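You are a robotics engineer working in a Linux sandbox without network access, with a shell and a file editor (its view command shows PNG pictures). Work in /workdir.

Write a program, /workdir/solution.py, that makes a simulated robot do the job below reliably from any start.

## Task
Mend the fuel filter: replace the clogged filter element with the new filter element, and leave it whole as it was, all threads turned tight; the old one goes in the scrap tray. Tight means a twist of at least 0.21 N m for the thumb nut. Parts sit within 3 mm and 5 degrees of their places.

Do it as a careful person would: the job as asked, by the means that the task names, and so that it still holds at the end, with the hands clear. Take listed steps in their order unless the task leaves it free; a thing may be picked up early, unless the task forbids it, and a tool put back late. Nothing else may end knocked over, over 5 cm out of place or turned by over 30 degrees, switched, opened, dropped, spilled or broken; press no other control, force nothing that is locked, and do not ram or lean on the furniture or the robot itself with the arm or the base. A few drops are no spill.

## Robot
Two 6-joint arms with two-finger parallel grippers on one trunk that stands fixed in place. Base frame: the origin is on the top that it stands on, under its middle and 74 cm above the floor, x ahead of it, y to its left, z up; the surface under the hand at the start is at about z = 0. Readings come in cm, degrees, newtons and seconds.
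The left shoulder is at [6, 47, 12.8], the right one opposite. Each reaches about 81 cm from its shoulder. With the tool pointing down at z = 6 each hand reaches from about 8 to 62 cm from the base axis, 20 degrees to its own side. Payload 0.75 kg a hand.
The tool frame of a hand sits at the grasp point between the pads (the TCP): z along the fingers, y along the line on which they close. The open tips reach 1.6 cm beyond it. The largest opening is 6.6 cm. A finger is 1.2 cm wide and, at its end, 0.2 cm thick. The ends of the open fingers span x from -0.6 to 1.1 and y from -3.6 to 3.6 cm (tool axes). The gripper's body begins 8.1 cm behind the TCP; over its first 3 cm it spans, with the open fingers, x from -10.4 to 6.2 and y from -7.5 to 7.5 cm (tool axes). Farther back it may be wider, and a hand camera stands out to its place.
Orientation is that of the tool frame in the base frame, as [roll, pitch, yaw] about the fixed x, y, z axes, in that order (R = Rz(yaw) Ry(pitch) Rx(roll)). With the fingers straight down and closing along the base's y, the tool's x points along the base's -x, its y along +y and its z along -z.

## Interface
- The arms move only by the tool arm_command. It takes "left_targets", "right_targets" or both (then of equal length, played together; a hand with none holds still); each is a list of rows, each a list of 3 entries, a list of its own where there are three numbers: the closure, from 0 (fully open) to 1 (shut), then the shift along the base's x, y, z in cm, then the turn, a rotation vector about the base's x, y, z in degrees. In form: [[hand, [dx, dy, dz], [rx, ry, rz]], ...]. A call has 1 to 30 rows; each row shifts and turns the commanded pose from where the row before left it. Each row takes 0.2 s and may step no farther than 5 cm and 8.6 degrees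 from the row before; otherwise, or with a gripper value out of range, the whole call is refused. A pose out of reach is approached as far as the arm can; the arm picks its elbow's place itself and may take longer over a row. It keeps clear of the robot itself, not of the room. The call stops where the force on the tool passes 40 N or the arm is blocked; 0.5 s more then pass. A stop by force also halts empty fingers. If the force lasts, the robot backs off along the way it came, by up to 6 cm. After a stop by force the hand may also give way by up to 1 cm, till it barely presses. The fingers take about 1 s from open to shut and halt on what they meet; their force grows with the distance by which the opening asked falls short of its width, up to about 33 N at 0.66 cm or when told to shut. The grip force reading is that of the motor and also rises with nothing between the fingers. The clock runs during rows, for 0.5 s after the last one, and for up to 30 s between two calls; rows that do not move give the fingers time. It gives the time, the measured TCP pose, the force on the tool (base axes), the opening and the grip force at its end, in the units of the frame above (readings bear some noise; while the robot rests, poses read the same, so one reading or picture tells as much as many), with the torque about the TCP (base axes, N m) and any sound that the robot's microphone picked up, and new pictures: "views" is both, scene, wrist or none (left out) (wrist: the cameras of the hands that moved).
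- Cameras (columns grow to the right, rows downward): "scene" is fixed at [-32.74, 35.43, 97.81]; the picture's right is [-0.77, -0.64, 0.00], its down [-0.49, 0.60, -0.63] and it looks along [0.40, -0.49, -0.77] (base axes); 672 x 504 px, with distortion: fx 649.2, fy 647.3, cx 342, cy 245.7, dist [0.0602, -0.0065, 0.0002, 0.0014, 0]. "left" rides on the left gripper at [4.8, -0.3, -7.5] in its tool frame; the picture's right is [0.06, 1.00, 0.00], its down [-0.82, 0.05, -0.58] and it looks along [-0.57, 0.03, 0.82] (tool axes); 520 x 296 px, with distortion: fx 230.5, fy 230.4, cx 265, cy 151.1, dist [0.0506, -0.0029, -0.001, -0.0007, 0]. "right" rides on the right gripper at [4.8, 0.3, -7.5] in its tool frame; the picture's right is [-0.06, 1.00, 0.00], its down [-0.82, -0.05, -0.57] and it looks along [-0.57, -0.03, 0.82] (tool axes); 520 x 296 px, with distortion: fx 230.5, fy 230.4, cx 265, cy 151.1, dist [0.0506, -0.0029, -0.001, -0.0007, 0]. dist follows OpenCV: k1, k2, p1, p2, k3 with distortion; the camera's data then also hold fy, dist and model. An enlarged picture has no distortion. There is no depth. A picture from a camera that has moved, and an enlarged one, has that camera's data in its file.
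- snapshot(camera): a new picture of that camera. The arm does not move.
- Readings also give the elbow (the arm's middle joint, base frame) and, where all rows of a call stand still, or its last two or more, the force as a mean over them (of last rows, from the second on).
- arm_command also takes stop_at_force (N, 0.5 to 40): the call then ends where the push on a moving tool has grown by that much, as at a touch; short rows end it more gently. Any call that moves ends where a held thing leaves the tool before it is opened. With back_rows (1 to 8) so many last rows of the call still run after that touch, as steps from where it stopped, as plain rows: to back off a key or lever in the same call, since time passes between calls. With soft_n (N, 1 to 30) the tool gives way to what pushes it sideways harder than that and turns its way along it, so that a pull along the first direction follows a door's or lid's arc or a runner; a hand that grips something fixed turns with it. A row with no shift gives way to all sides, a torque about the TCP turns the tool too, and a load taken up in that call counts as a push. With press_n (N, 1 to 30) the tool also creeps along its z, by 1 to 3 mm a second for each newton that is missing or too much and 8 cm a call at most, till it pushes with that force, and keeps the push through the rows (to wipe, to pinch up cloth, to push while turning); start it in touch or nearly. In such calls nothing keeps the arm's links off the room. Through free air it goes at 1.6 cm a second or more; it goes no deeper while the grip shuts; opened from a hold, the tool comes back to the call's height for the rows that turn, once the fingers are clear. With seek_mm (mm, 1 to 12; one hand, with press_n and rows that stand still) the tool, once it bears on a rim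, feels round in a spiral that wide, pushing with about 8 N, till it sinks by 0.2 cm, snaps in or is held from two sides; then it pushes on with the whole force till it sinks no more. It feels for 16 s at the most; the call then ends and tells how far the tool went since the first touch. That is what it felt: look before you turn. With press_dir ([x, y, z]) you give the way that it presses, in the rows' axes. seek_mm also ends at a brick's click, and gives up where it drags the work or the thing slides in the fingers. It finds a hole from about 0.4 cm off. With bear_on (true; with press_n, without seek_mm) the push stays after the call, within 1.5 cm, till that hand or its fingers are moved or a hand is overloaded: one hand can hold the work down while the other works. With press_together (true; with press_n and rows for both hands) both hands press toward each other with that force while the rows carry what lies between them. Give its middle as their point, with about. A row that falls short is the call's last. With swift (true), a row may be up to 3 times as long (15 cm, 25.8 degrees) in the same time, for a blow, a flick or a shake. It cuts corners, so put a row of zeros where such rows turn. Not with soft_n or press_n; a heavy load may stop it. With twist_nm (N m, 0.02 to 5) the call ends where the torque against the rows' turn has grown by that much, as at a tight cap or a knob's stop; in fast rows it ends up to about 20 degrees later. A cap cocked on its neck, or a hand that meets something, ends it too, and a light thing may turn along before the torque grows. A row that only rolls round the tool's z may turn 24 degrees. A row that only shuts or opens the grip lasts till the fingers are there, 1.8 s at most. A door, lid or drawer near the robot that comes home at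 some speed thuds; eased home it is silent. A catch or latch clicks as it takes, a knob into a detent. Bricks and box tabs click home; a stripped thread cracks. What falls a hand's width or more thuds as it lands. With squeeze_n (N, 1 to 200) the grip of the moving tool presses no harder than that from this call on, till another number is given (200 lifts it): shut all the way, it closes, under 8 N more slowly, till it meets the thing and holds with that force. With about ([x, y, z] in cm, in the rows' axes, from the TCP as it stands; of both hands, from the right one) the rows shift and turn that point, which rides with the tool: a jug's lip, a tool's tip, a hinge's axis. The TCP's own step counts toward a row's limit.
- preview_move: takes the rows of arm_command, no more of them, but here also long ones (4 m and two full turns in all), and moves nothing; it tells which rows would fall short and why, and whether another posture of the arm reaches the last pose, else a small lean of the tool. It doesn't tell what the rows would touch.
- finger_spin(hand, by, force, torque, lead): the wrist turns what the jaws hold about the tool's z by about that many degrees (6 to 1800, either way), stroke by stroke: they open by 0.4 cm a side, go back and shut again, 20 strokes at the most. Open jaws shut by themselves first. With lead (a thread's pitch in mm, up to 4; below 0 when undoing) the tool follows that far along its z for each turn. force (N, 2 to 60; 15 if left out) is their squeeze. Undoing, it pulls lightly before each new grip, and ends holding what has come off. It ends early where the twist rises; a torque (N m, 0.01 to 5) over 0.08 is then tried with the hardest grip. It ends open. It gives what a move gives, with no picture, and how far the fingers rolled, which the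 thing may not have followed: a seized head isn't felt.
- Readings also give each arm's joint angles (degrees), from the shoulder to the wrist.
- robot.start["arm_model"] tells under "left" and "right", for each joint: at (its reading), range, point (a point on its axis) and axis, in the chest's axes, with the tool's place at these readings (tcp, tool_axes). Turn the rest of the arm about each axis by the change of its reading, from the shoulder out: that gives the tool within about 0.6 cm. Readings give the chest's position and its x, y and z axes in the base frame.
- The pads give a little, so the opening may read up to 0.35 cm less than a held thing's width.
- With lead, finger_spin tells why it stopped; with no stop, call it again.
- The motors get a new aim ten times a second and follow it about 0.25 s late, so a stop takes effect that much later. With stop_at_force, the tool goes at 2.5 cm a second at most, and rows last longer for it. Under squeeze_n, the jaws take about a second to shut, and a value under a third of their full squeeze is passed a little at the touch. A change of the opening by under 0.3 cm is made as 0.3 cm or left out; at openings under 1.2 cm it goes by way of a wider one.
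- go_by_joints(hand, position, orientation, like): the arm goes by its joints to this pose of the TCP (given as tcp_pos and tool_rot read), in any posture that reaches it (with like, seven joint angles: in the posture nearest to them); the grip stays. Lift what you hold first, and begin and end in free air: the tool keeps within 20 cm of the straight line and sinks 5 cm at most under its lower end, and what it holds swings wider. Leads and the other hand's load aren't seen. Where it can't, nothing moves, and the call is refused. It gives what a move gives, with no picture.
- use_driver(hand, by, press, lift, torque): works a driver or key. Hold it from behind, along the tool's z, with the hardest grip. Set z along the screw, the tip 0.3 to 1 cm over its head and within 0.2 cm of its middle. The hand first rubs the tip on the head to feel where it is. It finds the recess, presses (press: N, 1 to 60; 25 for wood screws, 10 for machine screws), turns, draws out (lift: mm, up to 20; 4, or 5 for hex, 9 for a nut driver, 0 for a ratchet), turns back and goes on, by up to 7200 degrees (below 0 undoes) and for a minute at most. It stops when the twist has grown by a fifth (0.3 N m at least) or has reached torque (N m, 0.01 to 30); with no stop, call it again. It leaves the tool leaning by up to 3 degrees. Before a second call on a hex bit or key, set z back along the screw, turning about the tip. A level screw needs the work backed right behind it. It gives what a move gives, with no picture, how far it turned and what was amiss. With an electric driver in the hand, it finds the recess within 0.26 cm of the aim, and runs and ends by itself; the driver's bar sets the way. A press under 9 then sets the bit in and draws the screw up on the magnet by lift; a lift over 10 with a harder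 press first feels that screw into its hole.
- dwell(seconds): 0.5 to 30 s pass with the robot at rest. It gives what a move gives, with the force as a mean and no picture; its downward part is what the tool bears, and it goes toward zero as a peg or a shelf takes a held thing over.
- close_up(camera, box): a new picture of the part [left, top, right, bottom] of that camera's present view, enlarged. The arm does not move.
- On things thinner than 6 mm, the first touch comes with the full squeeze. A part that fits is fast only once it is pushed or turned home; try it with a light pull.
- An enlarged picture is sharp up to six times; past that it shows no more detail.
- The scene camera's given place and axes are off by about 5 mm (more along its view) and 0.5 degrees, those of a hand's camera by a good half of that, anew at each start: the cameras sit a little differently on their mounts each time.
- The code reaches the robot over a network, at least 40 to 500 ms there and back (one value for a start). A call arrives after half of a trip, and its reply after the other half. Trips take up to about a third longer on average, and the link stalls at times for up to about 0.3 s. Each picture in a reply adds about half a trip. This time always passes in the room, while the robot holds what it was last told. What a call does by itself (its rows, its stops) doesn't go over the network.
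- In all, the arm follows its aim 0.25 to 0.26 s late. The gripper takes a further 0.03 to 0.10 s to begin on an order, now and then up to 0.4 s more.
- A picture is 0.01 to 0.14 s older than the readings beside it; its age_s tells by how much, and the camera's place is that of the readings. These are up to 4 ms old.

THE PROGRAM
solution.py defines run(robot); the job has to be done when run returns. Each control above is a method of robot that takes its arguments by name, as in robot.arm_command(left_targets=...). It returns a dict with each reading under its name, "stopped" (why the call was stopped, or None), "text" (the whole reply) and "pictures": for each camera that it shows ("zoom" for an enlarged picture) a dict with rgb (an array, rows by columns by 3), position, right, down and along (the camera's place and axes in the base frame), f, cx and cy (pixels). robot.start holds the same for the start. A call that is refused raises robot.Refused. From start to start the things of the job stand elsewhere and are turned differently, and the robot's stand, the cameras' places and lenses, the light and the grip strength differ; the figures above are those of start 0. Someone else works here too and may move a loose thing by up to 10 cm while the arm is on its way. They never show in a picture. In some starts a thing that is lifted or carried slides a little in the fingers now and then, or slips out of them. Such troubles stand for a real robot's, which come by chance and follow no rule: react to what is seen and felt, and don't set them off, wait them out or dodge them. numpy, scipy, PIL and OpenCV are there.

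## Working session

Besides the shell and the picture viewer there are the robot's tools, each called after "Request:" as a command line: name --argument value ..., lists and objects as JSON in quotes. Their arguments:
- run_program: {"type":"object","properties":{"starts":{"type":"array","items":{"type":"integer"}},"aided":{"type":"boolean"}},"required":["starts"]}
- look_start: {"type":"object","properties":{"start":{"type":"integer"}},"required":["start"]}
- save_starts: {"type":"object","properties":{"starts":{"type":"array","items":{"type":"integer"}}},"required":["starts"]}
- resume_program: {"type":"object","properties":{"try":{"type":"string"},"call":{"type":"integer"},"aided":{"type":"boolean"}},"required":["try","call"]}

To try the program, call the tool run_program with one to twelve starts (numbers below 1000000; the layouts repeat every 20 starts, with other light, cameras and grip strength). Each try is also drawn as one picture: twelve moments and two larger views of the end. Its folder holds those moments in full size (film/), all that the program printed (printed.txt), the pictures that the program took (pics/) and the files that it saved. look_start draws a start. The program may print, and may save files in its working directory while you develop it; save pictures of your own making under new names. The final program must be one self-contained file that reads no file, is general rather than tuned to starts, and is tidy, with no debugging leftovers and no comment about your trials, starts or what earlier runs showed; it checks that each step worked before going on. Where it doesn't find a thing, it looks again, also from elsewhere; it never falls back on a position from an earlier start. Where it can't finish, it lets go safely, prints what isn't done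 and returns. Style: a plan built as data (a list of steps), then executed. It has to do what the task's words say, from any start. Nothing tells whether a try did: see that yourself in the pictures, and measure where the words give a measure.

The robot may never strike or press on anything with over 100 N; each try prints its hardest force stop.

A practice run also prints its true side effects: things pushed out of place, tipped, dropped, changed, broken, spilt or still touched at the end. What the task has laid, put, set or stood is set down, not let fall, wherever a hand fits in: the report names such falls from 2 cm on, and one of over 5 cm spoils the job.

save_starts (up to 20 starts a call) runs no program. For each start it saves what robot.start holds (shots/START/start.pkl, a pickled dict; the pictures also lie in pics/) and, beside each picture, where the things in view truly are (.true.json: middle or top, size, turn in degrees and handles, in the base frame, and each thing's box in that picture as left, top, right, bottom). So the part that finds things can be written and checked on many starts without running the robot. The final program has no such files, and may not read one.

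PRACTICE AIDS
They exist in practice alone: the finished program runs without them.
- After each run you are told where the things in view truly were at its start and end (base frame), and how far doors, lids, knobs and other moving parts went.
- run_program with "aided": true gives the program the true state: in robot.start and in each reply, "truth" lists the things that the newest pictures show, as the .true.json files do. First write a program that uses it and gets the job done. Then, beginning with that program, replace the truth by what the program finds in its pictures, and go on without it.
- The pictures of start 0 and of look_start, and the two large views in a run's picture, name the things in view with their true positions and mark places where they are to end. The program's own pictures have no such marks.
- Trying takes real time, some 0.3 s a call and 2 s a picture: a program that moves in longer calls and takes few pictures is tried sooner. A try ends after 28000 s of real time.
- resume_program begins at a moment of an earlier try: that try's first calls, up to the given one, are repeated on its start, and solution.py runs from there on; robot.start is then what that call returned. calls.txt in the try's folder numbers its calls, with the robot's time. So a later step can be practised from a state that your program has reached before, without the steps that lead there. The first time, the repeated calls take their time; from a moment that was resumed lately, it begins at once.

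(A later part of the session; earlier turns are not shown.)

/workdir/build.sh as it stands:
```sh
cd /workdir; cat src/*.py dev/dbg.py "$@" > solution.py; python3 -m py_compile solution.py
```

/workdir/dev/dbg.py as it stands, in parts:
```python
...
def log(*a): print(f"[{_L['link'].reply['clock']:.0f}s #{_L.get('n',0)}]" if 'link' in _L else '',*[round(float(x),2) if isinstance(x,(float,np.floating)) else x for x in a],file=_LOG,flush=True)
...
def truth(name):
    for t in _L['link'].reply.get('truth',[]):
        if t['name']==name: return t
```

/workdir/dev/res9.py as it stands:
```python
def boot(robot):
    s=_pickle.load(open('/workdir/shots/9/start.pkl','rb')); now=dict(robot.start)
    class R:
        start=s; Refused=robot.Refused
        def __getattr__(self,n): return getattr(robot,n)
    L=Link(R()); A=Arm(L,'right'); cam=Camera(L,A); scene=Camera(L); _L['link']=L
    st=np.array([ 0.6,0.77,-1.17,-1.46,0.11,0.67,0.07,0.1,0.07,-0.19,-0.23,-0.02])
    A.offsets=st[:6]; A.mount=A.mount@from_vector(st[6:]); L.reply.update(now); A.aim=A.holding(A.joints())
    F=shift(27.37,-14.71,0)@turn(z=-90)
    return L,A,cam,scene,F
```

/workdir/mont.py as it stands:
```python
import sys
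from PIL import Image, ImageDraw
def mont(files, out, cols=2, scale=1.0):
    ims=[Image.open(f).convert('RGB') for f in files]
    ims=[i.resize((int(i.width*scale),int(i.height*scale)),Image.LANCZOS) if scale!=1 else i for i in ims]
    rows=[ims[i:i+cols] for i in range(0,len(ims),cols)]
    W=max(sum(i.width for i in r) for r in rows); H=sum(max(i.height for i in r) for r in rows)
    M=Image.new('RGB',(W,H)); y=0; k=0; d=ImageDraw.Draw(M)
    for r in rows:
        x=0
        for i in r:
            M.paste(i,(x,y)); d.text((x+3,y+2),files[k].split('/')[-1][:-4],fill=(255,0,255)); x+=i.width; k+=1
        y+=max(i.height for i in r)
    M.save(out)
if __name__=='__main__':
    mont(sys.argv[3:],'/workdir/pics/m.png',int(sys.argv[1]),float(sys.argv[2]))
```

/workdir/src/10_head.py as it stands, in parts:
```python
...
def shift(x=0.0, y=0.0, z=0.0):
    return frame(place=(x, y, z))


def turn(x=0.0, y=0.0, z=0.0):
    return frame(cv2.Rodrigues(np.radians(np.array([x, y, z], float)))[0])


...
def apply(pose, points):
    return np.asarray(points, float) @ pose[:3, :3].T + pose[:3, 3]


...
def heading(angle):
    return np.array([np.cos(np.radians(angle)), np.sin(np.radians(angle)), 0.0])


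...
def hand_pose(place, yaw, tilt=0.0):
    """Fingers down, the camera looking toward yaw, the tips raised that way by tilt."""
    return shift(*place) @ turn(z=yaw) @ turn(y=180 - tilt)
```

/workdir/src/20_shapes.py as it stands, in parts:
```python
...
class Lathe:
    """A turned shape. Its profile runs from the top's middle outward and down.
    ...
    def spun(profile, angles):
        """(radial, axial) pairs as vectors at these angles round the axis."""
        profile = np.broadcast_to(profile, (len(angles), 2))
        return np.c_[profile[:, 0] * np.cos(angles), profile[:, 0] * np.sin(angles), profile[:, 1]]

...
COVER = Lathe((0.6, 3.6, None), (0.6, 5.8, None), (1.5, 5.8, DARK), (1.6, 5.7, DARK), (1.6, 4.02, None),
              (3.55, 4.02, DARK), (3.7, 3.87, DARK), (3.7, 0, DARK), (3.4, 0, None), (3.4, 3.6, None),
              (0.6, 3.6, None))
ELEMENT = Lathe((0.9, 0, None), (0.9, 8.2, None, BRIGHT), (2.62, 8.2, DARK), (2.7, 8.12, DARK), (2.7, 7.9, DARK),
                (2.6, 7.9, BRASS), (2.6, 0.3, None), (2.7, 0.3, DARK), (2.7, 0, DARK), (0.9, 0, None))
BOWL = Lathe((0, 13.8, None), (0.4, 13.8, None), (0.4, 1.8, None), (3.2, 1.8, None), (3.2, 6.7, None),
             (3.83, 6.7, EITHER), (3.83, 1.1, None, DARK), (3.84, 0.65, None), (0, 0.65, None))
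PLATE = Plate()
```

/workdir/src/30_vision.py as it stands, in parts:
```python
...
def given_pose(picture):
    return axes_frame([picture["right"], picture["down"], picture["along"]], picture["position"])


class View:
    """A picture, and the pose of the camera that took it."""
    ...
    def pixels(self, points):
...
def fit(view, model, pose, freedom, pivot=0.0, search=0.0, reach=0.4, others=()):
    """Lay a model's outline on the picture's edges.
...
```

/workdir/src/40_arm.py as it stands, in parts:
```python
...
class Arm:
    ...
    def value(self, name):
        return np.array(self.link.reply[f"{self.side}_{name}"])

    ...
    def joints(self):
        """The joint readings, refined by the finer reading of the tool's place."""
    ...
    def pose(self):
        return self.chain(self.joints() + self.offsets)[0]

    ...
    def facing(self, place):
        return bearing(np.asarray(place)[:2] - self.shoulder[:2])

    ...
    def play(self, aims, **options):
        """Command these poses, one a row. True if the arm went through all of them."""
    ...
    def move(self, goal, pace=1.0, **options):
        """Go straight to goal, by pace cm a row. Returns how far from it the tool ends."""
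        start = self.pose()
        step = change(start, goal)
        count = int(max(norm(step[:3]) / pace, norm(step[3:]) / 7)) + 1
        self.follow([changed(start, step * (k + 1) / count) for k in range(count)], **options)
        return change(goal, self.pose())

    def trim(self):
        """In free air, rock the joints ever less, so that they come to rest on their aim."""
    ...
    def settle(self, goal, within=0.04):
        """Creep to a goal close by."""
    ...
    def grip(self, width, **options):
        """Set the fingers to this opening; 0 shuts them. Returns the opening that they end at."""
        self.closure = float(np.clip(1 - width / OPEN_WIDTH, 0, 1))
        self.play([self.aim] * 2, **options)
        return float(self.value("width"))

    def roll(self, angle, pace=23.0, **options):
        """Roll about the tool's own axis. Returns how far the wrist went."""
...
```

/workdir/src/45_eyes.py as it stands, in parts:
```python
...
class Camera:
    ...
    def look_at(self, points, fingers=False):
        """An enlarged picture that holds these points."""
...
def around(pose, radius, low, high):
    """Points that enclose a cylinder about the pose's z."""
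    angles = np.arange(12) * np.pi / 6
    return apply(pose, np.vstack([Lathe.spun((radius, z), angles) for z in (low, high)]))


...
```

View /workdir/pics/m.png

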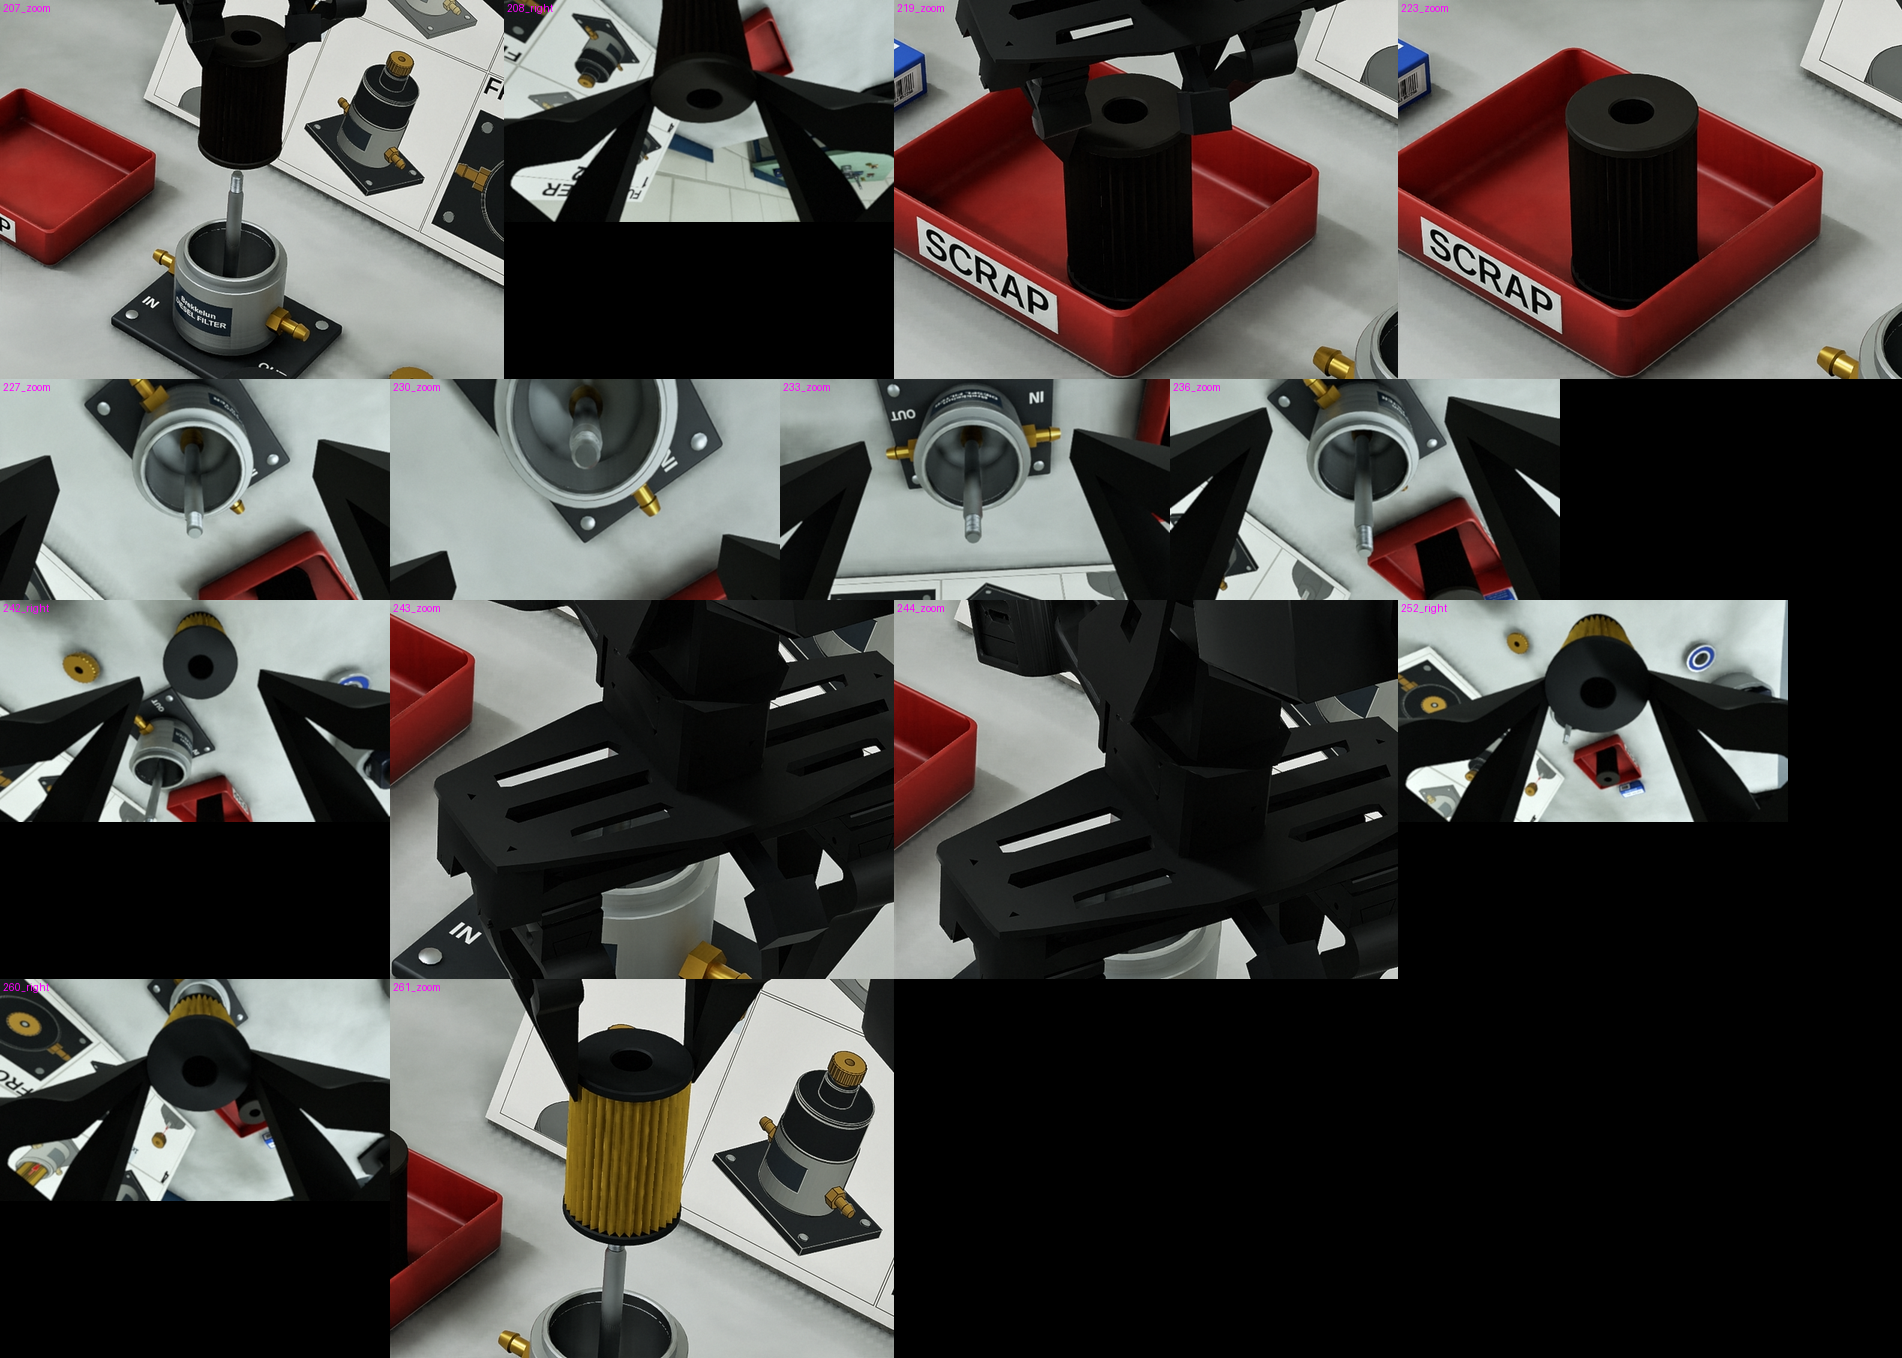

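```bash
cd /workdir && cat >> dev/res9.py <<'E'
def kit(L,A,cam,scene,F):
    y=A.facing(F[:3,3])
    def at(z,back=0,dy=0,tilt=0,off=(0,0)): return hand_pose(F[:3,3]-back*heading(y+dy)+(*off,z),y+dy,tilt)
    def on(p,z,tilt=0): return hand_pose((*p,z),A.facing(p),tilt)
    def rep(tag): log(tag,A.pose()[:3,3],'z',np.degrees(A.pose()[:2,2]),'j6',A.joints()[5],A.value('contact_force'),A.value('moment'),A.value('width'),A.value('grip_force'))
    def tr(P,*names,lo=0,hi=15):
        scene.look_at(around(P,5,lo,hi))
        for n in names: log('   ',truth(n))
    def lower(f,z0,z1,step=.3,lim=6):
        for z in np.arange(z0,z1-.01,-step):
            A.move(f(z),.3,learn=False); rep(f'down {z:.1f}')
            if A.value('contact_force')[2]>lim: break
    return at,on,rep,tr,lower
E
cat > dev/exp7.py <<'E'
def run(robot):
    L,A,cam,scene,F=boot(robot); at,on,rep,tr,lower=kit(L,A,cam,scene,F); A.closure=1.0
    A.trim(); A.move(at(23),.3); lower(at,22.6,21,.4); lower(at,20,13,1); lower(at,12.6,9.5,.3,10); tr(F,'new filter element',lo=4)
    A.grip(6.6); rep('open'); A.move(at(17),.6,learn=False); tr(F,'new filter element',lo=4); A.move(at(20,6),1,learn=False); A.play([A.aim]*2); cam.look_at(around(F,4.5,5,14))
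    K=(26.95,-37.9); A.move(on(K,20),2,learn=False); A.move(on(K,9),1,learn=False); A.trim(); A.move(on(K,7),.5); A.move(on(K,5.9),.3); A.settle(on(K,5.9)); A.grip(0,squeeze_n=200); rep('shut')
    A.move(on(K,22),1,learn=False); A.move(at(22),1,learn=False); A.trim(); A.move(at(21),.3); A.settle(at(21)); tr(F,'filter cover',lo=10,hi=22)
    lower(at,20.6,17,.6); lower(at,16.6,11.8,.3,10); tr(F,'filter cover',lo=4); A.grip(6.6); rep('open'); A.move(at(17),.6,learn=False); tr(F,'filter cover',lo=4)
    N=(29.65,-28.15); A.move(at(20),1,learn=False); A.move(on(N,20),2,learn=False); A.move(on(N,5),1,learn=False); A.trim(); A.move(on(N,3.5),.5); A.move(on(N,2.4),.3); A.settle(on(N,2.4)); A.grip(0,squeeze_n=200); rep('shut')
    A.move(on(N,18),1,learn=False); A.move(at(18),1,learn=False); A.move(at(18,0,140),1,learn=False); A.trim(); A.move(at(17,0,140),.3); A.settle(at(17,0,140)); rep('over'); tr(F,'thumb nut',lo=10,hi=18); cam.look_at(around(A.pose(),3,0,3),fingers=True)
E
sh build.sh dev/res9.py dev/exp7.py
```

```text
(no output)
```

Request:
resume_program --try "018_start9" --call 221 --aided true

```text
start 9: the program ran to its end; ended at 462 s after 95 calls; force stops 0; side effects: ws filter nut is still touched; picture: runs/019_start9/film.png
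truly, at the start (base frame, cm): new filter element middle [16.3, -24.6, 4.1], turned 92.0 degrees; filter cover middle [27.0, -15.0, 9.7], turned -90.0 degrees; thumb nut middle [27.0, -15.0, 13.5], turned -90.0 degrees; scrap top [30.0, 6.0, 0.4], turned -90.0 degrees; leaflet middle [53.7, -14.4, 13.3], turned -93.0 degrees; valve pack middle [29.4, 21.0, 1.1], turned 180.0 degrees; ball bearing middle [3.4, -11.0, 0.7], turned -97.0 degrees
truly, at the end (base frame, cm): filter cover middle [27.0, -15.0, 9.7], turned -90.0 degrees; thumb nut middle [26.8, -15.1, 15.4], turned 151.0 degrees; clogged filter element middle [29.0, 3.0, 4.5], turned -80.0 degrees; scrap tray middle [30.0, 6.0, 1.8], turned -90.0 degrees; leaflet middle [53.7, -14.4, 13.3], turned -93.0 degrees; ball bearing middle [3.4, -11.0, 0.7], turned -97.0 degrees; valve pack middle [29.4, 21.0, 1.1], turned 180.0 degrees
```

```bash
cd /workdir && D=$(ls -d runs/* | tail -1); cut -c1-200 $D/log.txt; python3 mont.py 4 0.7 $(ls $D/pics/*zoom.png | tail -8); tail -1 $D/calls.txt
```

```text
[334s #3] down 22.6 [ 27.33 -14.62  22.56] z [-0.1  -0.08] j6 -0.49 [2.1 2.6 0.8] [-0.07 -0.02  0.  ] 5.28 32.5
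[335s #4] down 22.2 [ 27.29 -14.71  22.12] z [-0.09 -0.08] j6 -0.51 [2.1 2.5 0.4] [-0.04  0.01 -0.02] 5.28 33.1
[336s #5] down 21.8 [ 27.33 -14.64  21.85] z [0.04 0.14] j6 -0.48 [ 1.3  1.9 -0.1] [-0.01  0.01  0.  ] 5.28 32.8
[337s #6] down 21.4 [ 27.32 -14.7   21.48] z [0.03 0.1 ] j6 -0.5 [1.7 2.6 0.1] [-0.03  0.02  0.01] 5.28 32.7
[338s #7] down 21.0 [ 27.38 -14.58  20.67] z [-0.25 -0.32] j6 -0.5 [-0.4  0.4  1. ] [-0.02  0.04 -0.01] 5.28 32.2
[339s #8] down 20.0 [ 27.39 -14.6   20.1 ] z [0.02 0.1 ] j6 -0.48 [1.4 2.2 0.8] [-0.02  0.01  0.  ] 5.28 32.8
[341s #9] down 19.0 [ 27.29 -14.66  19.1 ] z [-0.01  0.09] j6 -0.48 [2.4 2.8 1.2] [-0.03  0.01  0.  ] 5.28 32.9
[342s #10] down 18.0 [ 27.37 -14.61  17.74] z [-0.28 -0.35] j6 -0.48 [ 0.8 -0.1  0.4] [-0.04  0.    0.  ] 5.28 32.9
[343s #11] down 17.0 [ 27.39 -14.58  16.96] z [-0.1  -0.05] j6 -0.51 [0.6 2.4 0.5] [-0.02  0.02  0.05] 5.28 33.0
[345s #12] down 16.0 [ 27.32 -14.68  16.05] z [0.02 0.17] j6 -0.48 [0.9 2.4 0.1] [-0.01  0.06  0.  ] 5.28 32.8
[346s #13] down 15.0 [ 27.32 -14.62  14.57] z [-0.33 -0.28] j6 -0.51 [-0.1  0.1 -0.2] [0.04 0.03 0.01] 5.28 33.7
[347s #14] down 14.0 [ 27.37 -14.59  13.6 ] z [-0.34 -0.29] j6 -0.5 [-0.5 -0.2  0.6] [-0.01  0.03 -0.04] 5.28 32.4
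[348s #15] down 13.0 [ 27.36 -14.68  12.82] z [-0.09 -0.09] j6 -0.81 [ 1.5  2.8 -0.6] [ 0.01  0.   -0.02] 5.28 33.3
[349s #16] down 12.6 [ 27.37 -14.65  12.67] z [0.15 0.28] j6 -0.82 [ 0.6  1.9 -0.3] [-0.03  0.05  0.  ] 5.28 33.0
[350s #17] down 12.3 [ 27.37 -14.7   12.03] z [-0.1  -0.14] j6 -0.84 [0.7 0.6 0.8] [-0.05 -0.02 -0.05] 5.28 33.2
[351s #18] down 12.0 [ 27.37 -14.71  11.8 ] z [-0.07 -0.09] j6 -0.85 [0.7 1.5 0.3] [ 0.03 -0.03 -0.03] 5.28 33.5
[352s #19] down 11.7 [ 27.42 -14.62  11.55] z [-0.08 -0.07] j6 -0.8 [0.1 0.2 1.2] [ 0.    0.02 -0.03] 5.28 32.8
[353s #20] down 11.4 [ 27.42 -14.6   11.43] z [-0.01  0.08] j6 -0.86 [ 1.5  2.8 -0.8] [ 0.04 -0.03 -0.02] 5.28 33.2
[354s #21] down 11.1 [ 27.4  -14.59  11.34] z [0.08 0.24] j6 -0.85 [ 0.7  1.7 -0.9] [ 0.02 -0.01 -0.01] 5.28 33.3
[355s #22] down 10.8 [ 27.43 -14.6   10.52] z [-0.05  0.  ] j6 -0.88 [1.  1.8 0.7] [ 0.05 -0.03  0.02] 5.28 33.2
[356s #23] down 10.5 [ 27.45 -14.59  10.44] z [0.02 0.11] j6 -0.89 [ 1.7  3.  -0.9] [0.05 0.   0.04] 5.28 32.9
[356s #24] down 10.2 [ 27.44 -14.59  10.39] z [0.06 0.17] j6 -0.89 [1.5 2.8 1.6] [-0.01  0.05  0.02] 5.28 33.0
[358s #25] down 9.9 [ 27.47 -14.57  10.35] z [0.28 0.37] j6 -0.87 [-0.5 -2.3 13.5] [-0.02  0.28  0.08] 5.28 32.1
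[358s #26]     {'name': 'new filter element', 'centre': [27.0, -15.0, 5.9], 'size': [5.4, 5.4, 8.2], 'yaw': 83.0, 'tilt': 0, 'foot_top_z': [1.8, 10.0]}
[359s #27] open [ 27.45 -14.56  10.35] z [0.2  0.42] j6 -0.85 [ 0.1 -0.3  0. ] [ 0.   -0.01  0.01] 6.6 0.0
[362s #29]     {'name': 'new filter element', 'centre': [27.0, -15.0, 5.9], 'size': [5.4, 5.4, 8.2], 'yaw': 83.0, 'tilt': 0, 'foot_top_z': [1.8, 10.0]}
[382s #41] shut [ 27.12 -37.8    5.99] z [ 0.11 -0.  ] j6 -0.77 [-0.9 -1.7  0.5] [-0.01  0.07  0.01] 3.12 32.9
[398s #49]     {'name': 'filter cover', 'centre': [27.0, -14.9, 17.9], 'size': [7.4, 7.4, 5.8], 'yaw': -89.0, 'tilt': 0, 'foot_top_z': [15.0, 20.8]}
[400s #50] down 20.6 [ 27.38 -14.58  20.56] z [0.14 0.28] j6 -0.91 [ 1.8  1.5 -0.7] [-0.04  0.03 -0.01] 3.12 32.8
[401s #51] down 20.0 [ 27.39 -14.73  20.03] z [0.06 0.15] j6 -0.89 [1.6 2.1 0.3] [-0.04  0.01 -0.06] 3.12 32.4
[402s #52] down 19.4 [ 27.46 -14.7   19.39] z [ 0.03 -0.03] j6 -1.06 [ 1.8  0.  -0.7] [ 0.03 -0.03  0.  ] 3.12 32.8
[403s #53] down 18.8 [ 27.41 -14.65  18.63] z [0.04 0.14] j6 -0.8 [ 0.2  0.8 -0.5] [-0.04  0.02  0.07] 3.12 32.9
[404s #54] down 18.2 [ 27.39 -14.63  18.09] z [0.13 0.28] j6 -0.8 [ 0.3  0.1 -0.3] [-0.04 -0.01  0.08] 3.12 33.3
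[405s #55] down 17.6 [ 27.38 -14.65  17.54] z [0.16 0.35] j6 -0.77 [0.5 0.8 0.2] [-0.04 -0.01  0.05] 3.12 32.9
[406s #56] down 17.0 [ 27.3  -14.75  17.  ] z [0.11 0.29] j6 -0.77 [-0.4  0.8  0.1] [-0.09  0.02  0.01] 3.12 33.4
[407s #57] down 16.6 [ 27.34 -14.7   16.63] z [0.14 0.33] j6 -0.79 [0.5 0.2 0.4] [-0.04  0.03  0.  ] 3.12 32.6
[408s #58] down 16.3 [ 27.32 -14.71  16.28] z [0.12 0.3 ] j6 -0.79 [ 0.6  0.8 -0.7] [-0.01  0.    0.05] 3.12 33.1
[409s #59] down 16.0 [ 27.38 -14.61  15.99] z [0.12 0.33] j6 -0.75 [0.4 0.2 0.1] [-0.05  0.03  0.01] 3.12 32.6
[410s #60] down 15.7 [ 27.34 -14.69  15.62] z [0.11 0.3 ] j6 -0.76 [ 1.5 -0.3 -0.2] [-0.03 -0.01  0.03] 3.12 32.7
[411s #61] down 15.4 [ 27.31 -14.73  15.38] z [0.14 0.32] j6 -0.76 [ 0.3  0.5 -1. ] [-0.03 -0.01  0.  ] 3.12 32.9
[412s #62] down 15.1 [ 27.32 -14.73  15.11] z [0.15 0.33] j6 -0.77 [-0.1 -0.1 -1.1] [-0.03  0.02  0.06] 3.12 32.7
[412s #63] down 14.8 [ 27.3  -14.69  14.87] z [0.16 0.37] j6 -0.76 [-0.7  0.8 -0.5] [-0.02  0.01  0.03] 3.12 33.5
[414s #64] down 14.5 [ 27.29 -14.7   14.53] z [0.17 0.4 ] j6 -0.76 [ 0.5  0.3 -0.4] [ 0.   -0.01  0.04] 3.12 33.2
[414s #65] down 14.2 [ 27.3  -14.77  14.14] z [0.14 0.13] j6 -0.61 [-0.1 -0.2 -0.4] [-0.01 -0.01  0.03] 3.12 33.1
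[415s #66] down 13.9 [ 27.33 -14.74  13.89] z [0.14 0.15] j6 -0.57 [-0.2 -0.3 -1.1] [0.   0.02 0.  ] 3.12 32.8
[416s #67] down 13.6 [ 27.33 -14.69  13.53] z [0.15 0.18] j6 -0.57 [ 0.6  0.7 -1.1] [-0.05  0.04  0.04] 3.12 33.8
[417s #68] down 13.3 [ 27.39 -14.64  13.2 ] z [0.04 0.03] j6 -0.59 [-1.  -0.2  0. ] [-0.04  0.04  0.01] 3.12 32.7
[418s #69] down 13.0 [ 27.35 -14.76  12.83] z [ 0.03 -0.  ] j6 -0.61 [ 0.6  0.9 -0.9] [0.   0.02 0.01] 3.12 33.6
[419s #70] down 12.7 [ 27.36 -14.73  12.72] z [0.11 0.14] j6 -0.57 [-1.2  0.1  4.9] [-0.16 -0.06 -0.01] 3.12 32.5
[420s #71] down 12.4 [ 27.38 -14.71  12.71] z [0.19 0.25] j6 -0.58 [-2.9 -1.5 11.5] [-0.16  0.1  -0.01] 3.12 33.2
[420s #72]     {'name': 'filter cover', 'centre': [27.0, -15.0, 9.7], 'size': [7.4, 7.4, 5.8], 'yaw': -90.0, 'tilt': 0, 'foot_top_z': [6.8, 12.6]}
[422s #73] open [ 27.36 -14.69  12.72] z [0.15 0.3 ] j6 -0.58 [-1.2 -0.3  0.4] [ 0.04 -0.07 -0.03] 6.6 0.0
[424s #75]     {'name': 'filter cover', 'centre': [27.0, -15.0, 9.7], 'size': [7.4, 7.4, 5.8], 'yaw': -90.0, 'tilt': 0, 'foot_top_z': [6.8, 12.6]}
[442s #85] shut [ 29.48 -28.18   2.51] z [-0.1   0.25] j6 -1.38 [0.7 0.1 0.1] [ 0.01  0.02 -0.02] 3.03 32.9
[461s #93] over [ 27.34 -14.79  17.03] z [-0.04 -0.07] j6 -140.78 [-0.3  1.1 -2. ] [ 0.03  0.03 -0.01] 3.03 33.1
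[461s #94]     {'name': 'thumb nut', 'centre': [26.8, -15.1, 15.4], 'size': [3.2, 3.2, 1.8], 'yaw': 151.0, 'tilt': 0, 'foot_top_z': [14.5, 16.3]}
316 461.4 s close_up
```

View /workdir/pics/m.png

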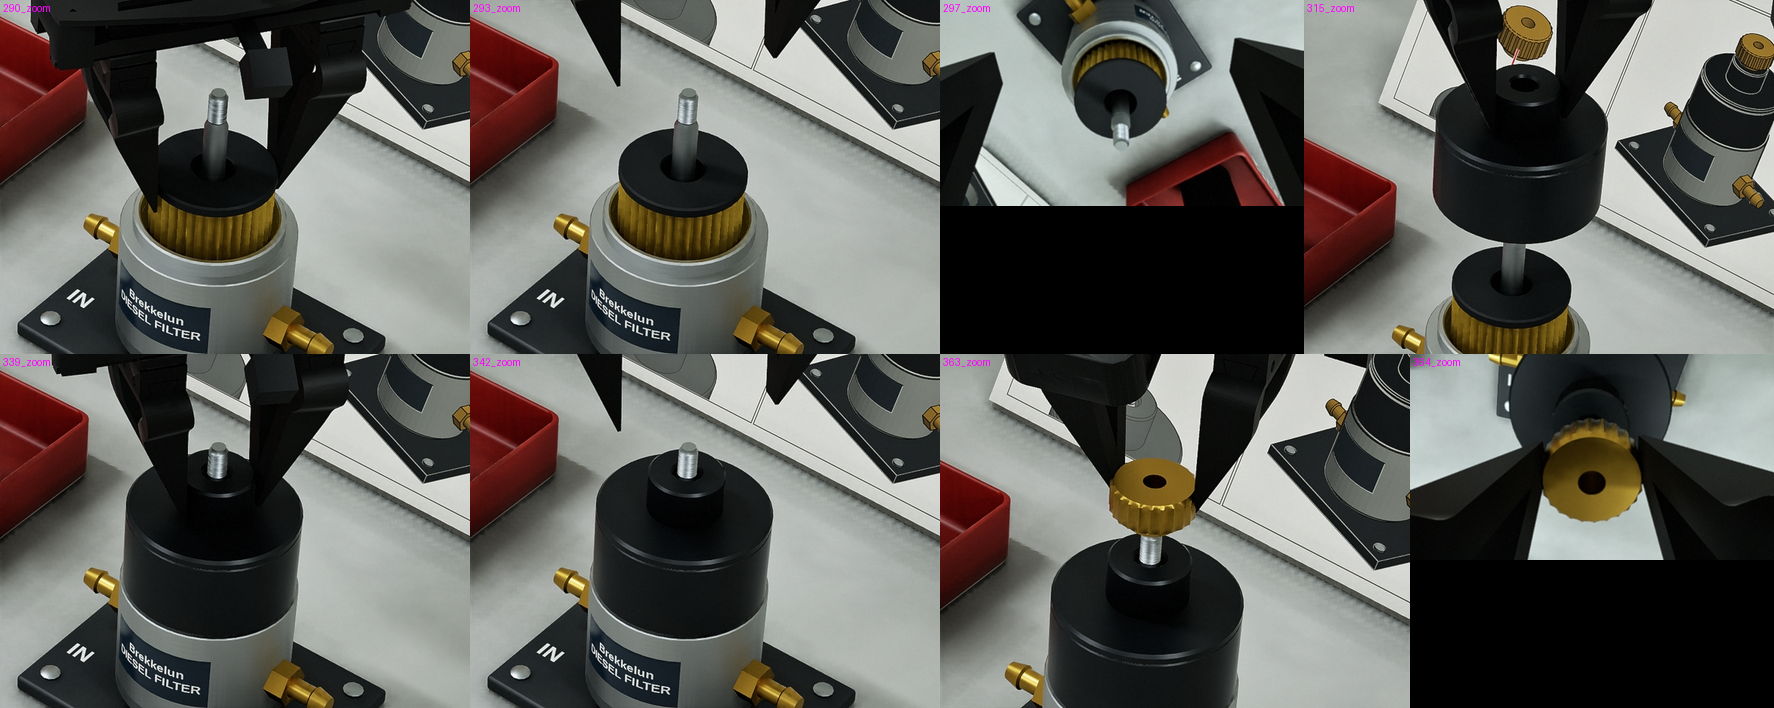

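```bash
cd /workdir && cat > dev/exp8.py <<'E'
def run(robot):
    L,A,cam,scene,F=boot(robot); at,on,rep,tr,lower=kit(L,A,cam,scene,F); A.closure=1.0
    f=lambda z: at(z,0,140)
    lower(f,16.7,15,.2,4); tr(F,'thumb nut',lo=10,hi=18); cam.look_at(around(A.pose(),3,0,3),fingers=True)
    for k in range(12):
        if k==0:
            for _ in range(6): A.roll(48,12,twist_nm=.12); rep('turn'); tr(F,'thumb nut',lo=10,hi=18)
        else:
            d=A.roll(290,23,twist_nm=.12); rep(f'turned {d:.0f}'); tr(F,'thumb nut',lo=10,hi=18)
            if d<270: break
        low=A.aim
        if k<2:
            A.play([shift(z=.5)@low,shift(z=1)@low,shift(z=1.4)@low,shift(z=1.4)@low]); rep('pulled'); A.play([low]*2)
        A.grip(4.6); A.play([shift(z=.3 if k==0 else -.1)@low]); A.roll(-140-A.joints()[5]); A.grip(0); rep('shut')
    A.grip(4.6); A.roll(-100-A.joints()[5]); A.grip(0); rep('shut')
    for k in range(24):
        d=A.roll(5,2.5); rep(f'tight {d:.1f}')
        if k%4==3: tr(F,'thumb nut',lo=10,hi=18)
E
sh build.sh dev/res9.py dev/exp8.py
```

```text
(no output)
```

Request:
resume_program --try "019_start9" --call 316 --aided true

```text
start 9: the program ran to its end; ended at 604 s after 101 calls; force stops 0; side effects: ws filter nut is still touched; picture: runs/020_start9/film.png
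truly, at the start (base frame, cm): new filter element middle [16.3, -24.6, 4.1], turned 92.0 degrees; filter cover middle [27.0, -15.0, 9.7], turned -90.0 degrees; thumb nut middle [27.0, -15.0, 13.5], turned -90.0 degrees; scrap top [30.0, 6.0, 0.4], turned -90.0 degrees; leaflet middle [53.7, -14.4, 13.3], turned -93.0 degrees; valve pack middle [29.4, 21.0, 1.1], turned 180.0 degrees; ball bearing middle [3.4, -11.0, 0.7], turned -97.0 degrees
truly, at the end (base frame, cm): filter cover middle [27.0, -15.0, 9.7], turned -90.0 degrees; thumb nut middle [27.0, -15.0, 13.5], turned 139.0 degrees; clogged filter element middle [29.0, 3.0, 4.5], turned -80.0 degrees; scrap tray middle [30.0, 6.0, 1.8], turned -90.0 degrees; ball bearing middle [3.4, -11.0, 0.7], turned -97.0 degrees; leaflet middle [53.7, -14.4, 13.3], turned -93.0 degrees; valve pack middle [29.4, 21.0, 1.1], turned 180.0 degrees
```

```bash
cd /workdir && D=$(ls -d runs/* | tail -1); cut -c1-220 $D/log.txt | sed "s/{'name': //; s/'size': \[[^]]*\], //"; tail -1 $D/calls.txt
```

```text
[462s #1] down 16.7 [ 27.43 -14.63  17.08] z [0.31 0.4 ] j6 -140.77 [0.6 0.7 0.8] [-0.01  0.   -0.02] 3.03 33.7
[464s #2] down 16.5 [ 27.48 -14.57  16.91] z [0.46 0.63] j6 -140.79 [0.8 1.2 0.1] [-0.04 -0.02 -0.05] 3.03 32.9
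[465s #3] down 16.3 [ 27.51 -14.57  16.76] z [0.45 0.6 ] j6 -140.8 [-0.7  0.1  0.2] [-0.06 -0.02 -0.07] 3.03 33.0
[466s #4] down 16.1 [ 27.58 -14.65  16.56] z [0.45 0.62] j6 -140.99 [ 0.2  0.8 -0.1] [-0.02 -0.02 -0.02] 3.03 32.7
[467s #5] down 15.9 [ 27.61 -14.67  16.49] z [0.45 0.54] j6 -141.4 [ 0.1 -0.2 -0.5] [0.03 0.02 0.04] 3.03 32.9
[468s #6] down 15.7 [ 27.59 -14.76  16.21] z [0.48 0.48] j6 -140.91 [0.5 0.7 0.5] [ 0.01 -0.01  0.03] 3.03 33.5
[470s #7] down 15.5 [ 27.55 -14.67  15.99] z [0.3 0.6] j6 -140.88 [ 0.2 -0.2 -0.3] [-0.08 -0.01  0.  ] 3.03 33.3
[471s #8] down 15.3 [ 27.54 -14.7   15.89] z [0.27 0.54] j6 -140.88 [-0.3 -1.7  7.3] [-0.16 -0.01  0.02] 3.03 32.9
[471s #9]     'thumb nut', 'centre': [27.0, -15.0, 14.3], 'yaw': 151.0, 'tilt': 0, 'foot_top_z': [13.4, 15.2]}
[474s #11] turn [ 27.53 -14.85  15.88] z [ 0.71 -0.22] j6 -93.09 [-2.2 -3.9  7.4] [-0.01  0.05  0.1 ] 3.03 33.1
[474s #12]     'thumb nut', 'centre': [27.0, -15.0, 14.2], 'yaw': 104.0, 'tilt': 0, 'foot_top_z': [13.3, 15.1]}
[476s #13] turn [ 27.38 -14.96  15.84] z [ 0.22 -1.12] j6 -44.81 [-3.  -3.7  4. ] [ 0.13 -0.12  0.09] 3.03 32.6
[476s #14]     'thumb nut', 'centre': [27.0, -15.0, 14.2], 'yaw': 56.0, 'tilt': 0, 'foot_top_z': [13.3, 15.1]}
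[478s #15] turn [ 27.19 -14.89  15.82] z [-0.52 -1.6 ] j6 3.01 [-3.  -4.6  4.6] [0.09 0.27 0.11] 3.03 33.1
[478s #16]     'thumb nut', 'centre': [27.0, -15.0, 14.2], 'yaw': 8.0, 'tilt': 0, 'foot_top_z': [13.3, 15.1]}
[480s #17] turn [ 27.16 -14.72  15.78] z [-1.39 -1.38] j6 50.73 [-2.9 -4.7  3.4] [0.34 0.12 0.05] 3.03 33.5
[480s #18]     'thumb nut', 'centre': [27.0, -15.0, 14.2], 'yaw': -40.0, 'tilt': 0, 'foot_top_z': [13.3, 15.1]}
[481s #19] turn [ 27.24 -14.61  15.75] z [-1.75 -0.72] j6 98.06 [-2.1 -2.6  6.6] [ 0.14 -0.02  0.07] 3.03 33.0
[481s #20]     'thumb nut', 'centre': [27.0, -15.0, 14.2], 'yaw': -88.0, 'tilt': 0, 'foot_top_z': [13.3, 15.1]}
[483s #21] turn [ 27.34 -14.52  15.73] z [-1.32  0.16] j6 145.74 [-0.1 -1.3  5.3] [-0.08  0.09  0.08] 3.03 33.1
[483s #22]     'thumb nut', 'centre': [27.0, -15.0, 14.2], 'yaw': -136.0, 'tilt': 0, 'foot_top_z': [13.3, 15.1]}
[485s #23] pulled [ 27.35 -14.52  15.75] z [-1.58 -0.23] j6 145.9 [  1.4   4.9 -16.9] [ 0.2  -0.35  0.11] 3.03 33.3
[493s #28] shut [ 27.56 -14.7   15.57] z [-0.16 -0.44] j6 -138.48 [ 1.3  0.7 -0.8] [-0.03  0.02 -0.06] 3.09 32.8
[498s #29] turned 288 [ 27.42 -14.39  15.52] z [-1.55 -0.06] j6 149.52 [1.9 2.2 1.2] [0.08 0.02 0.09] 3.03 32.7
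[498s #30]     'thumb nut', 'centre': [27.0, -15.0, 14.1], 'yaw': -57.0, 'tilt': 0, 'foot_top_z': [13.2, 15.0]}
[499s #31] pulled [ 27.41 -14.49  15.79] z [-1.66 -0.32] j6 150.33 [  3.5   7.3 -18.7] [ 0.23 -0.28  0.  ] 3.03 32.7
[507s #36] shut [ 27.69 -14.64  15.42] z [-0.23 -0.23] j6 -138.79 [1.7 0.7 1.2] [-0.13  0.   -0.07] 3.03 33.2
[512s #37] turned 288 [ 27.36 -14.36  15.39] z [-1.63 -0.07] j6 149.15 [1.4 1.9 2.2] [-0.02  0.08  0.07] 3.03 33.2
[512s #38]     'thumb nut', 'centre': [27.0, -15.0, 14.0], 'yaw': 16.0, 'tilt': 0, 'foot_top_z': [13.1, 14.9]}
[518s #42] shut [ 27.61 -14.69  15.27] z [-0.04 -0.28] j6 -138.6 [1.4 1.2 0. ] [-0.05 -0.02 -0.06] 3.06 32.6
[523s #43] turned 288 [ 27.41 -14.37  15.23] z [-1.57 -0.07] j6 149.42 [ 3.2  3.5 -1.2] [0.03 0.06 0.13] 3.03 32.9
[523s #44]     'thumb nut', 'centre': [27.0, -15.0, 13.9], 'yaw': 93.0, 'tilt': 0, 'foot_top_z': [13.0, 14.8]}
[530s #48] shut [ 27.51 -14.67  15.21] z [-0.33 -0.47] j6 -138.48 [ 1.7  0.5 -0.1] [-0.1   0.03 -0.04] 3.03 32.7
[535s #49] turned 288 [ 27.38 -14.55  15.15] z [-1.86 -0.29] j6 149.48 [ 0.5 -0.6  2.1] [-0.1   0.05  0.07] 3.03 33.0
[535s #50]     'thumb nut', 'centre': [27.0, -15.0, 13.8], 'yaw': 162.0, 'tilt': 0, 'foot_top_z': [12.9, 14.7]}
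[542s #54] shut [ 27.56 -14.67  15.13] z [-0.1  -0.19] j6 -138.6 [1.  1.8 0.6] [-0.15  0.08 -0.01] 3.09 33.0
[546s #55] turned 288 [ 27.38 -14.47  15.08] z [-1.58 -0.29] j6 149.39 [1.2 2.  1.2] [-0.03  0.02  0.06] 3.09 32.7
[546s #56]     'thumb nut', 'centre': [27.0, -15.0, 13.7], 'yaw': -129.0, 'tilt': 0, 'foot_top_z': [12.8, 14.6]}
[553s #60] shut [ 27.59 -14.69  14.94] z [-0.09 -0.39] j6 -138.69 [1.  0.7 1.1] [-0.19  0.   -0.01] 3.03 33.1
[558s #61] turned 288 [ 27.4  -14.46  14.93] z [-1.67 -0.21] j6 149.63 [2.4 2.2 0.7] [0.   0.07 0.03] 3.03 32.8
[558s #62]     'thumb nut', 'centre': [27.0, -15.0, 13.6], 'yaw': -53.0, 'tilt': 0, 'foot_top_z': [12.7, 14.5]}
[565s #66] shut [ 27.6  -14.65  14.91] z [-0.36 -0.48] j6 -138.79 [ 1.   2.1 -0.4] [-0.2   0.03  0.03] 3.06 32.9
[568s #67] STOPPED arm_command stopped in row 10 (right hand): the torque grew by the amount asked; the commanded pose is now the measured one
[568s #67] turned 166 [ 26.58 -15.17  14.95] z [-2.1 -3.4] j6 26.72 [ -6.2 -10.1   6. ] [-0.12 -0.09 -0.11] 2.88 32.7
[568s #68]     'thumb nut', 'centre': [27.0, -15.0, 13.5], 'yaw': 162.0, 'tilt': 0, 'foot_top_z': [12.6, 14.4]}
[573s #71] shut [ 27.16 -14.6   14.92] z [-3.06 -2.47] j6 -100.68 [0.7 3.  0.3] [ 0.33 -0.13 -0.08] 3.12 33.2
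[574s #72] tight 4.3 [ 27.17 -14.58  14.92] z [-3.04 -2.47] j6 -96.42 [ 1.6  2.9 -0.2] [ 0.48 -0.13  0.09] 3.12 32.4
[575s #73] tight 4.6 [ 27.18 -14.56  14.92] z [-3.03 -2.43] j6 -91.77 [ 1.6  3.2 -0.3] [ 0.5  -0.17  0.12] 3.12 32.6
[576s #74] tight 4.7 [ 27.17 -14.53  14.91] z [-3.02 -2.37] j6 -87.06 [3.1 5.3 1.3] [ 0.29 -0.1   0.22] 3.12 32.8
[578s #75] tight 5.3 [ 27.13 -14.47  14.88] z [-2.95 -2.33] j6 -81.8 [ 2.5  4.  -0.4] [ 0.35 -0.17  0.19] 3.09 32.6
[578s #76]     'thumb nut', 'centre': [27.0, -15.0, 13.5], 'yaw': 150.0, 'tilt': 0, 'foot_top_z': [12.6, 14.4]}
[579s #77] tight 4.5 [ 27.15 -14.45  14.88] z [-2.88 -2.22] j6 -77.3 [2.8 3.4 0.5] [ 0.32 -0.17  0.38] 3.06 32.7
[580s #78] tight 4.9 [ 27.16 -14.43  14.88] z [-2.83 -2.13] j6 -72.4 [ 2.4  3.3 -0.6] [ 0.29 -0.17  0.49] 3.09 33.0
[582s #79] tight 5.0 [ 27.2  -14.41  14.86] z [-2.75 -2.11] j6 -67.38 [1.9 1.4 1.3] [ 0.34 -0.23  0.54] 3.09 32.7
[583s #80] tight 4.9 [ 27.25 -14.44  14.85] z [-2.6  -2.18] j6 -62.51 [2.7 3.5 1. ] [ 0.22 -0.22  0.47] 3.12 33.2
[583s #81]     'thumb nut', 'centre': [27.0, -15.0, 13.5], 'yaw': 142.0, 'tilt': 0, 'foot_top_z': [12.6, 14.4]}
[584s #82] tight 5.1 [ 27.28 -14.48  14.86] z [-2.48 -2.26] j6 -57.38 [3.2 3.5 2.3] [ 0.23 -0.2   0.36] 3.15 32.7
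[586s #83] tight 5.6 [ 27.33 -14.55  14.87] z [-2.22 -2.22] j6 -51.81 [2.6 4.  2.3] [ 0.22 -0.24  0.23] 3.12 33.2
[587s #84] tight 5.0 [ 27.36 -14.68  14.87] z [-2.3  -2.21] j6 -46.85 [2.  2.1 1.2] [ 0.09 -0.14  0.16] 3.09 32.7
[588s #85] tight 5.0 [ 27.36 -14.58  14.85] z [-2.   -1.94] j6 -41.88 [ 4.4  4.6 -0.5] [ 0.19 -0.19  0.4 ] 3.06 32.7
[588s #86]     'thumb nut', 'centre': [27.0, -15.0, 13.5], 'yaw': 142.0, 'tilt': 0, 'foot_top_z': [12.6, 14.4]}
[589s #87] tight 4.4 [ 27.38 -14.66  14.87] z [-1.96 -2.14] j6 -37.52 [2.1 1.6 2.9] [ 0.14 -0.18  0.57] 3.06 32.8
[591s #88] tight 5.2 [ 27.38 -14.8   14.88] z [-1.9  -2.17] j6 -32.3 [ 1.  -0.4  2.4] [ 0.11 -0.13  0.49] 3.09 33.3
[592s #89] tight 5.0 [ 27.34 -14.9   14.88] z [-1.95 -2.47] j6 -27.27 [-0.3 -0.9  3.4] [ 0.08 -0.12  0.43] 3.12 33.0
[593s #90] tight 5.6 [ 27.26 -15.04  14.89] z [-2.1  -2.76] j6 -21.65 [-0.2 -1.2  2.6] [-0.02 -0.02  0.2 ] 3.06 32.9
[593s #91]     'thumb nut', 'centre': [27.0, -15.0, 13.5], 'yaw': 141.0, 'tilt': 0, 'foot_top_z': [12.6, 14.4]}
[594s #92] tight 4.6 [ 27.21 -15.17  14.91] z [-2.19 -2.96] j6 -17.01 [-1.3 -4.   2.7] [ 0.01 -0.12  0.32] 3.0 32.7
[596s #93] tight 5.0 [ 27.14 -15.26  14.91] z [-2.14 -3.11] j6 -12.01 [-2.5 -5.   3.7] [ 0.03 -0.02  0.48] 3.0 33.2
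[597s #94] tight 5.6 [ 27.07 -15.24  14.91] z [-2.   -3.12] j6 -6.38 [-1.5 -4.7  2. ] [-0.05  0.03  0.22] 2.97 33.4
[598s #95] tight 4.4 [ 27.11 -15.13  14.9 ] z [-1.89 -2.76] j6 -1.96 [-0.4 -3.   0.2] [0.03 0.02 0.46] 2.97 32.9
[598s #96]     'thumb nut', 'centre': [27.0, -15.0, 13.5], 'yaw': 139.0, 'tilt': 0, 'foot_top_z': [12.6, 14.4]}
[600s #97] tight 5.3 [ 27.03 -15.17  14.91] z [-2.05 -2.88] j6 3.3 [-4.8 -7.5  2.3] [0.1  0.1  0.21] 2.97 33.1
[601s #98] tight 4.9 [ 26.91 -15.21  14.91] z [-2.31 -3.02] j6 8.2 [-5.2 -7.1  5.5] [0.08 0.   0.36] 2.91 32.7
[602s #99] tight 4.8 [ 26.78 -15.23  14.94] z [-2.1  -3.29] j6 13.03 [-6.2 -8.2  4.5] [ 0.03 -0.04  0.5 ] 2.88 33.5
[603s #100] tight 4.9 [ 26.66 -15.28  14.95] z [-2.25 -3.42] j6 17.91 [-6.4 -9.8  5.4] [0.12 0.06 0.55] 2.85 32.7
[603s #101]     'thumb nut', 'centre': [27.0, -15.0, 13.5], 'yaw': 139.0, 'tilt': 0, 'foot_top_z': [12.6, 14.4]}
417 603.5 s close_up
```

```bash
cd /workdir && cat > dev/lib.py <<'E'
import glob,json,pickle,os,sys
exec(''.join(open(f).read() for f in sorted(glob.glob('/workdir/src/*.py'))))
np.set_printoptions(precision=2,suppress=True,linewidth=200)
def load(png):
    j=json.load(open(png[:-4]+'.json')); j['rgb']=cv2.imread(png)[...,::-1].copy(); return j
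E
cat > dev/geo2.py <<'E'
exec(open('/workdir/dev/lib.py').read())
def show(png,out,rings,model,up=2.2,crop=None):
    p=load(png); v=View(p,given_pose(p)); F=shift(27,-15,0)@turn(z=-90)
    f=fit(v,model,F,[1,1,1,.3,.3,.3],5,search=1.5,reach=.3); print(f.support,f.pose[:3,3])
    im=cv2.resize(cv2.pow(v.rgb[...,::-1]/255.,.6),None,fx=up,fy=up,interpolation=cv2.INTER_CUBIC); im=np.clip(im*255,0,255).astype(np.uint8).copy()
    for r,z in rings:
        for q in v.pixels(apply(f.pose,Lathe.spun((r,z),np.arange(0,6.28,.35 if r<1 else .12)))): cv2.circle(im,tuple(((q+.5)*up-.5).round().astype(int).tolist()),1,(0,0,255),-1)
    if crop: im=im[int(crop[1]*up):int(crop[3]*up),int(crop[0]*up):int(crop[2]*up)]
    cv2.imwrite(out,im)
show('runs/019_start9/pics/293_zoom.png','pics/a.png',[(3.83,6.7),(3.45,7.4),(3.2,7.4),(2.7,10),(.9,10),(.3,13.8),(.4,13.65),(.55,12.2)],[(PLATE,0),(BOWL,0),(ELEMENT,1.8)],3,(150,100,450,440))
show('runs/019_start9/pics/342_zoom.png','pics/b.png',[(.65,12.6),(1.6,12.5),(.3,13.8),(3.7,6.8),(3.7,10.67)],[(PLATE,0),(BOWL,0),(COVER,6.8)],3,(150,100,450,440))
E
python3 dev/geo2.py && python3 mont.py 2 1 pics/a.png pics/b.png
cat > dev/exp9.py <<'E'
def run(robot):
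    L,A,cam,scene,F=boot(robot); at,on,rep,tr,lower=kit(L,A,cam,scene,F); A.closure=0.0
    A.grip(6.6); A.play([shift(z=2)@A.aim,shift(z=4)@A.aim]); A.trim(); A.move(at(18),.5); A.trim(); A.move(at(16),.5); A.move(at(14.9),.3); A.settle(at(14.9)); A.grip(0,squeeze_n=200); rep('shut'); tr(F,'thumb nut',lo=10,hi=18)
    for k in range(14):
        d=A.roll(-2.5,2.5); rep(f'undo {d:.1f}')
        if k%3==2: tr(F,'thumb nut',lo=10,hi=18)
    for k in range(20):
        d=A.roll(2.5,2.5); rep(f'tight {d:.1f}')
        if k%3==2: tr(F,'thumb nut',lo=10,hi=18)
E
sh build.sh dev/res9.py dev/exp9.py
```

```text
0.7227272727272728 [ 27.07 -14.05  -0.19]
0.8364485981308412 [ 27.18 -13.97  -0.29]
```

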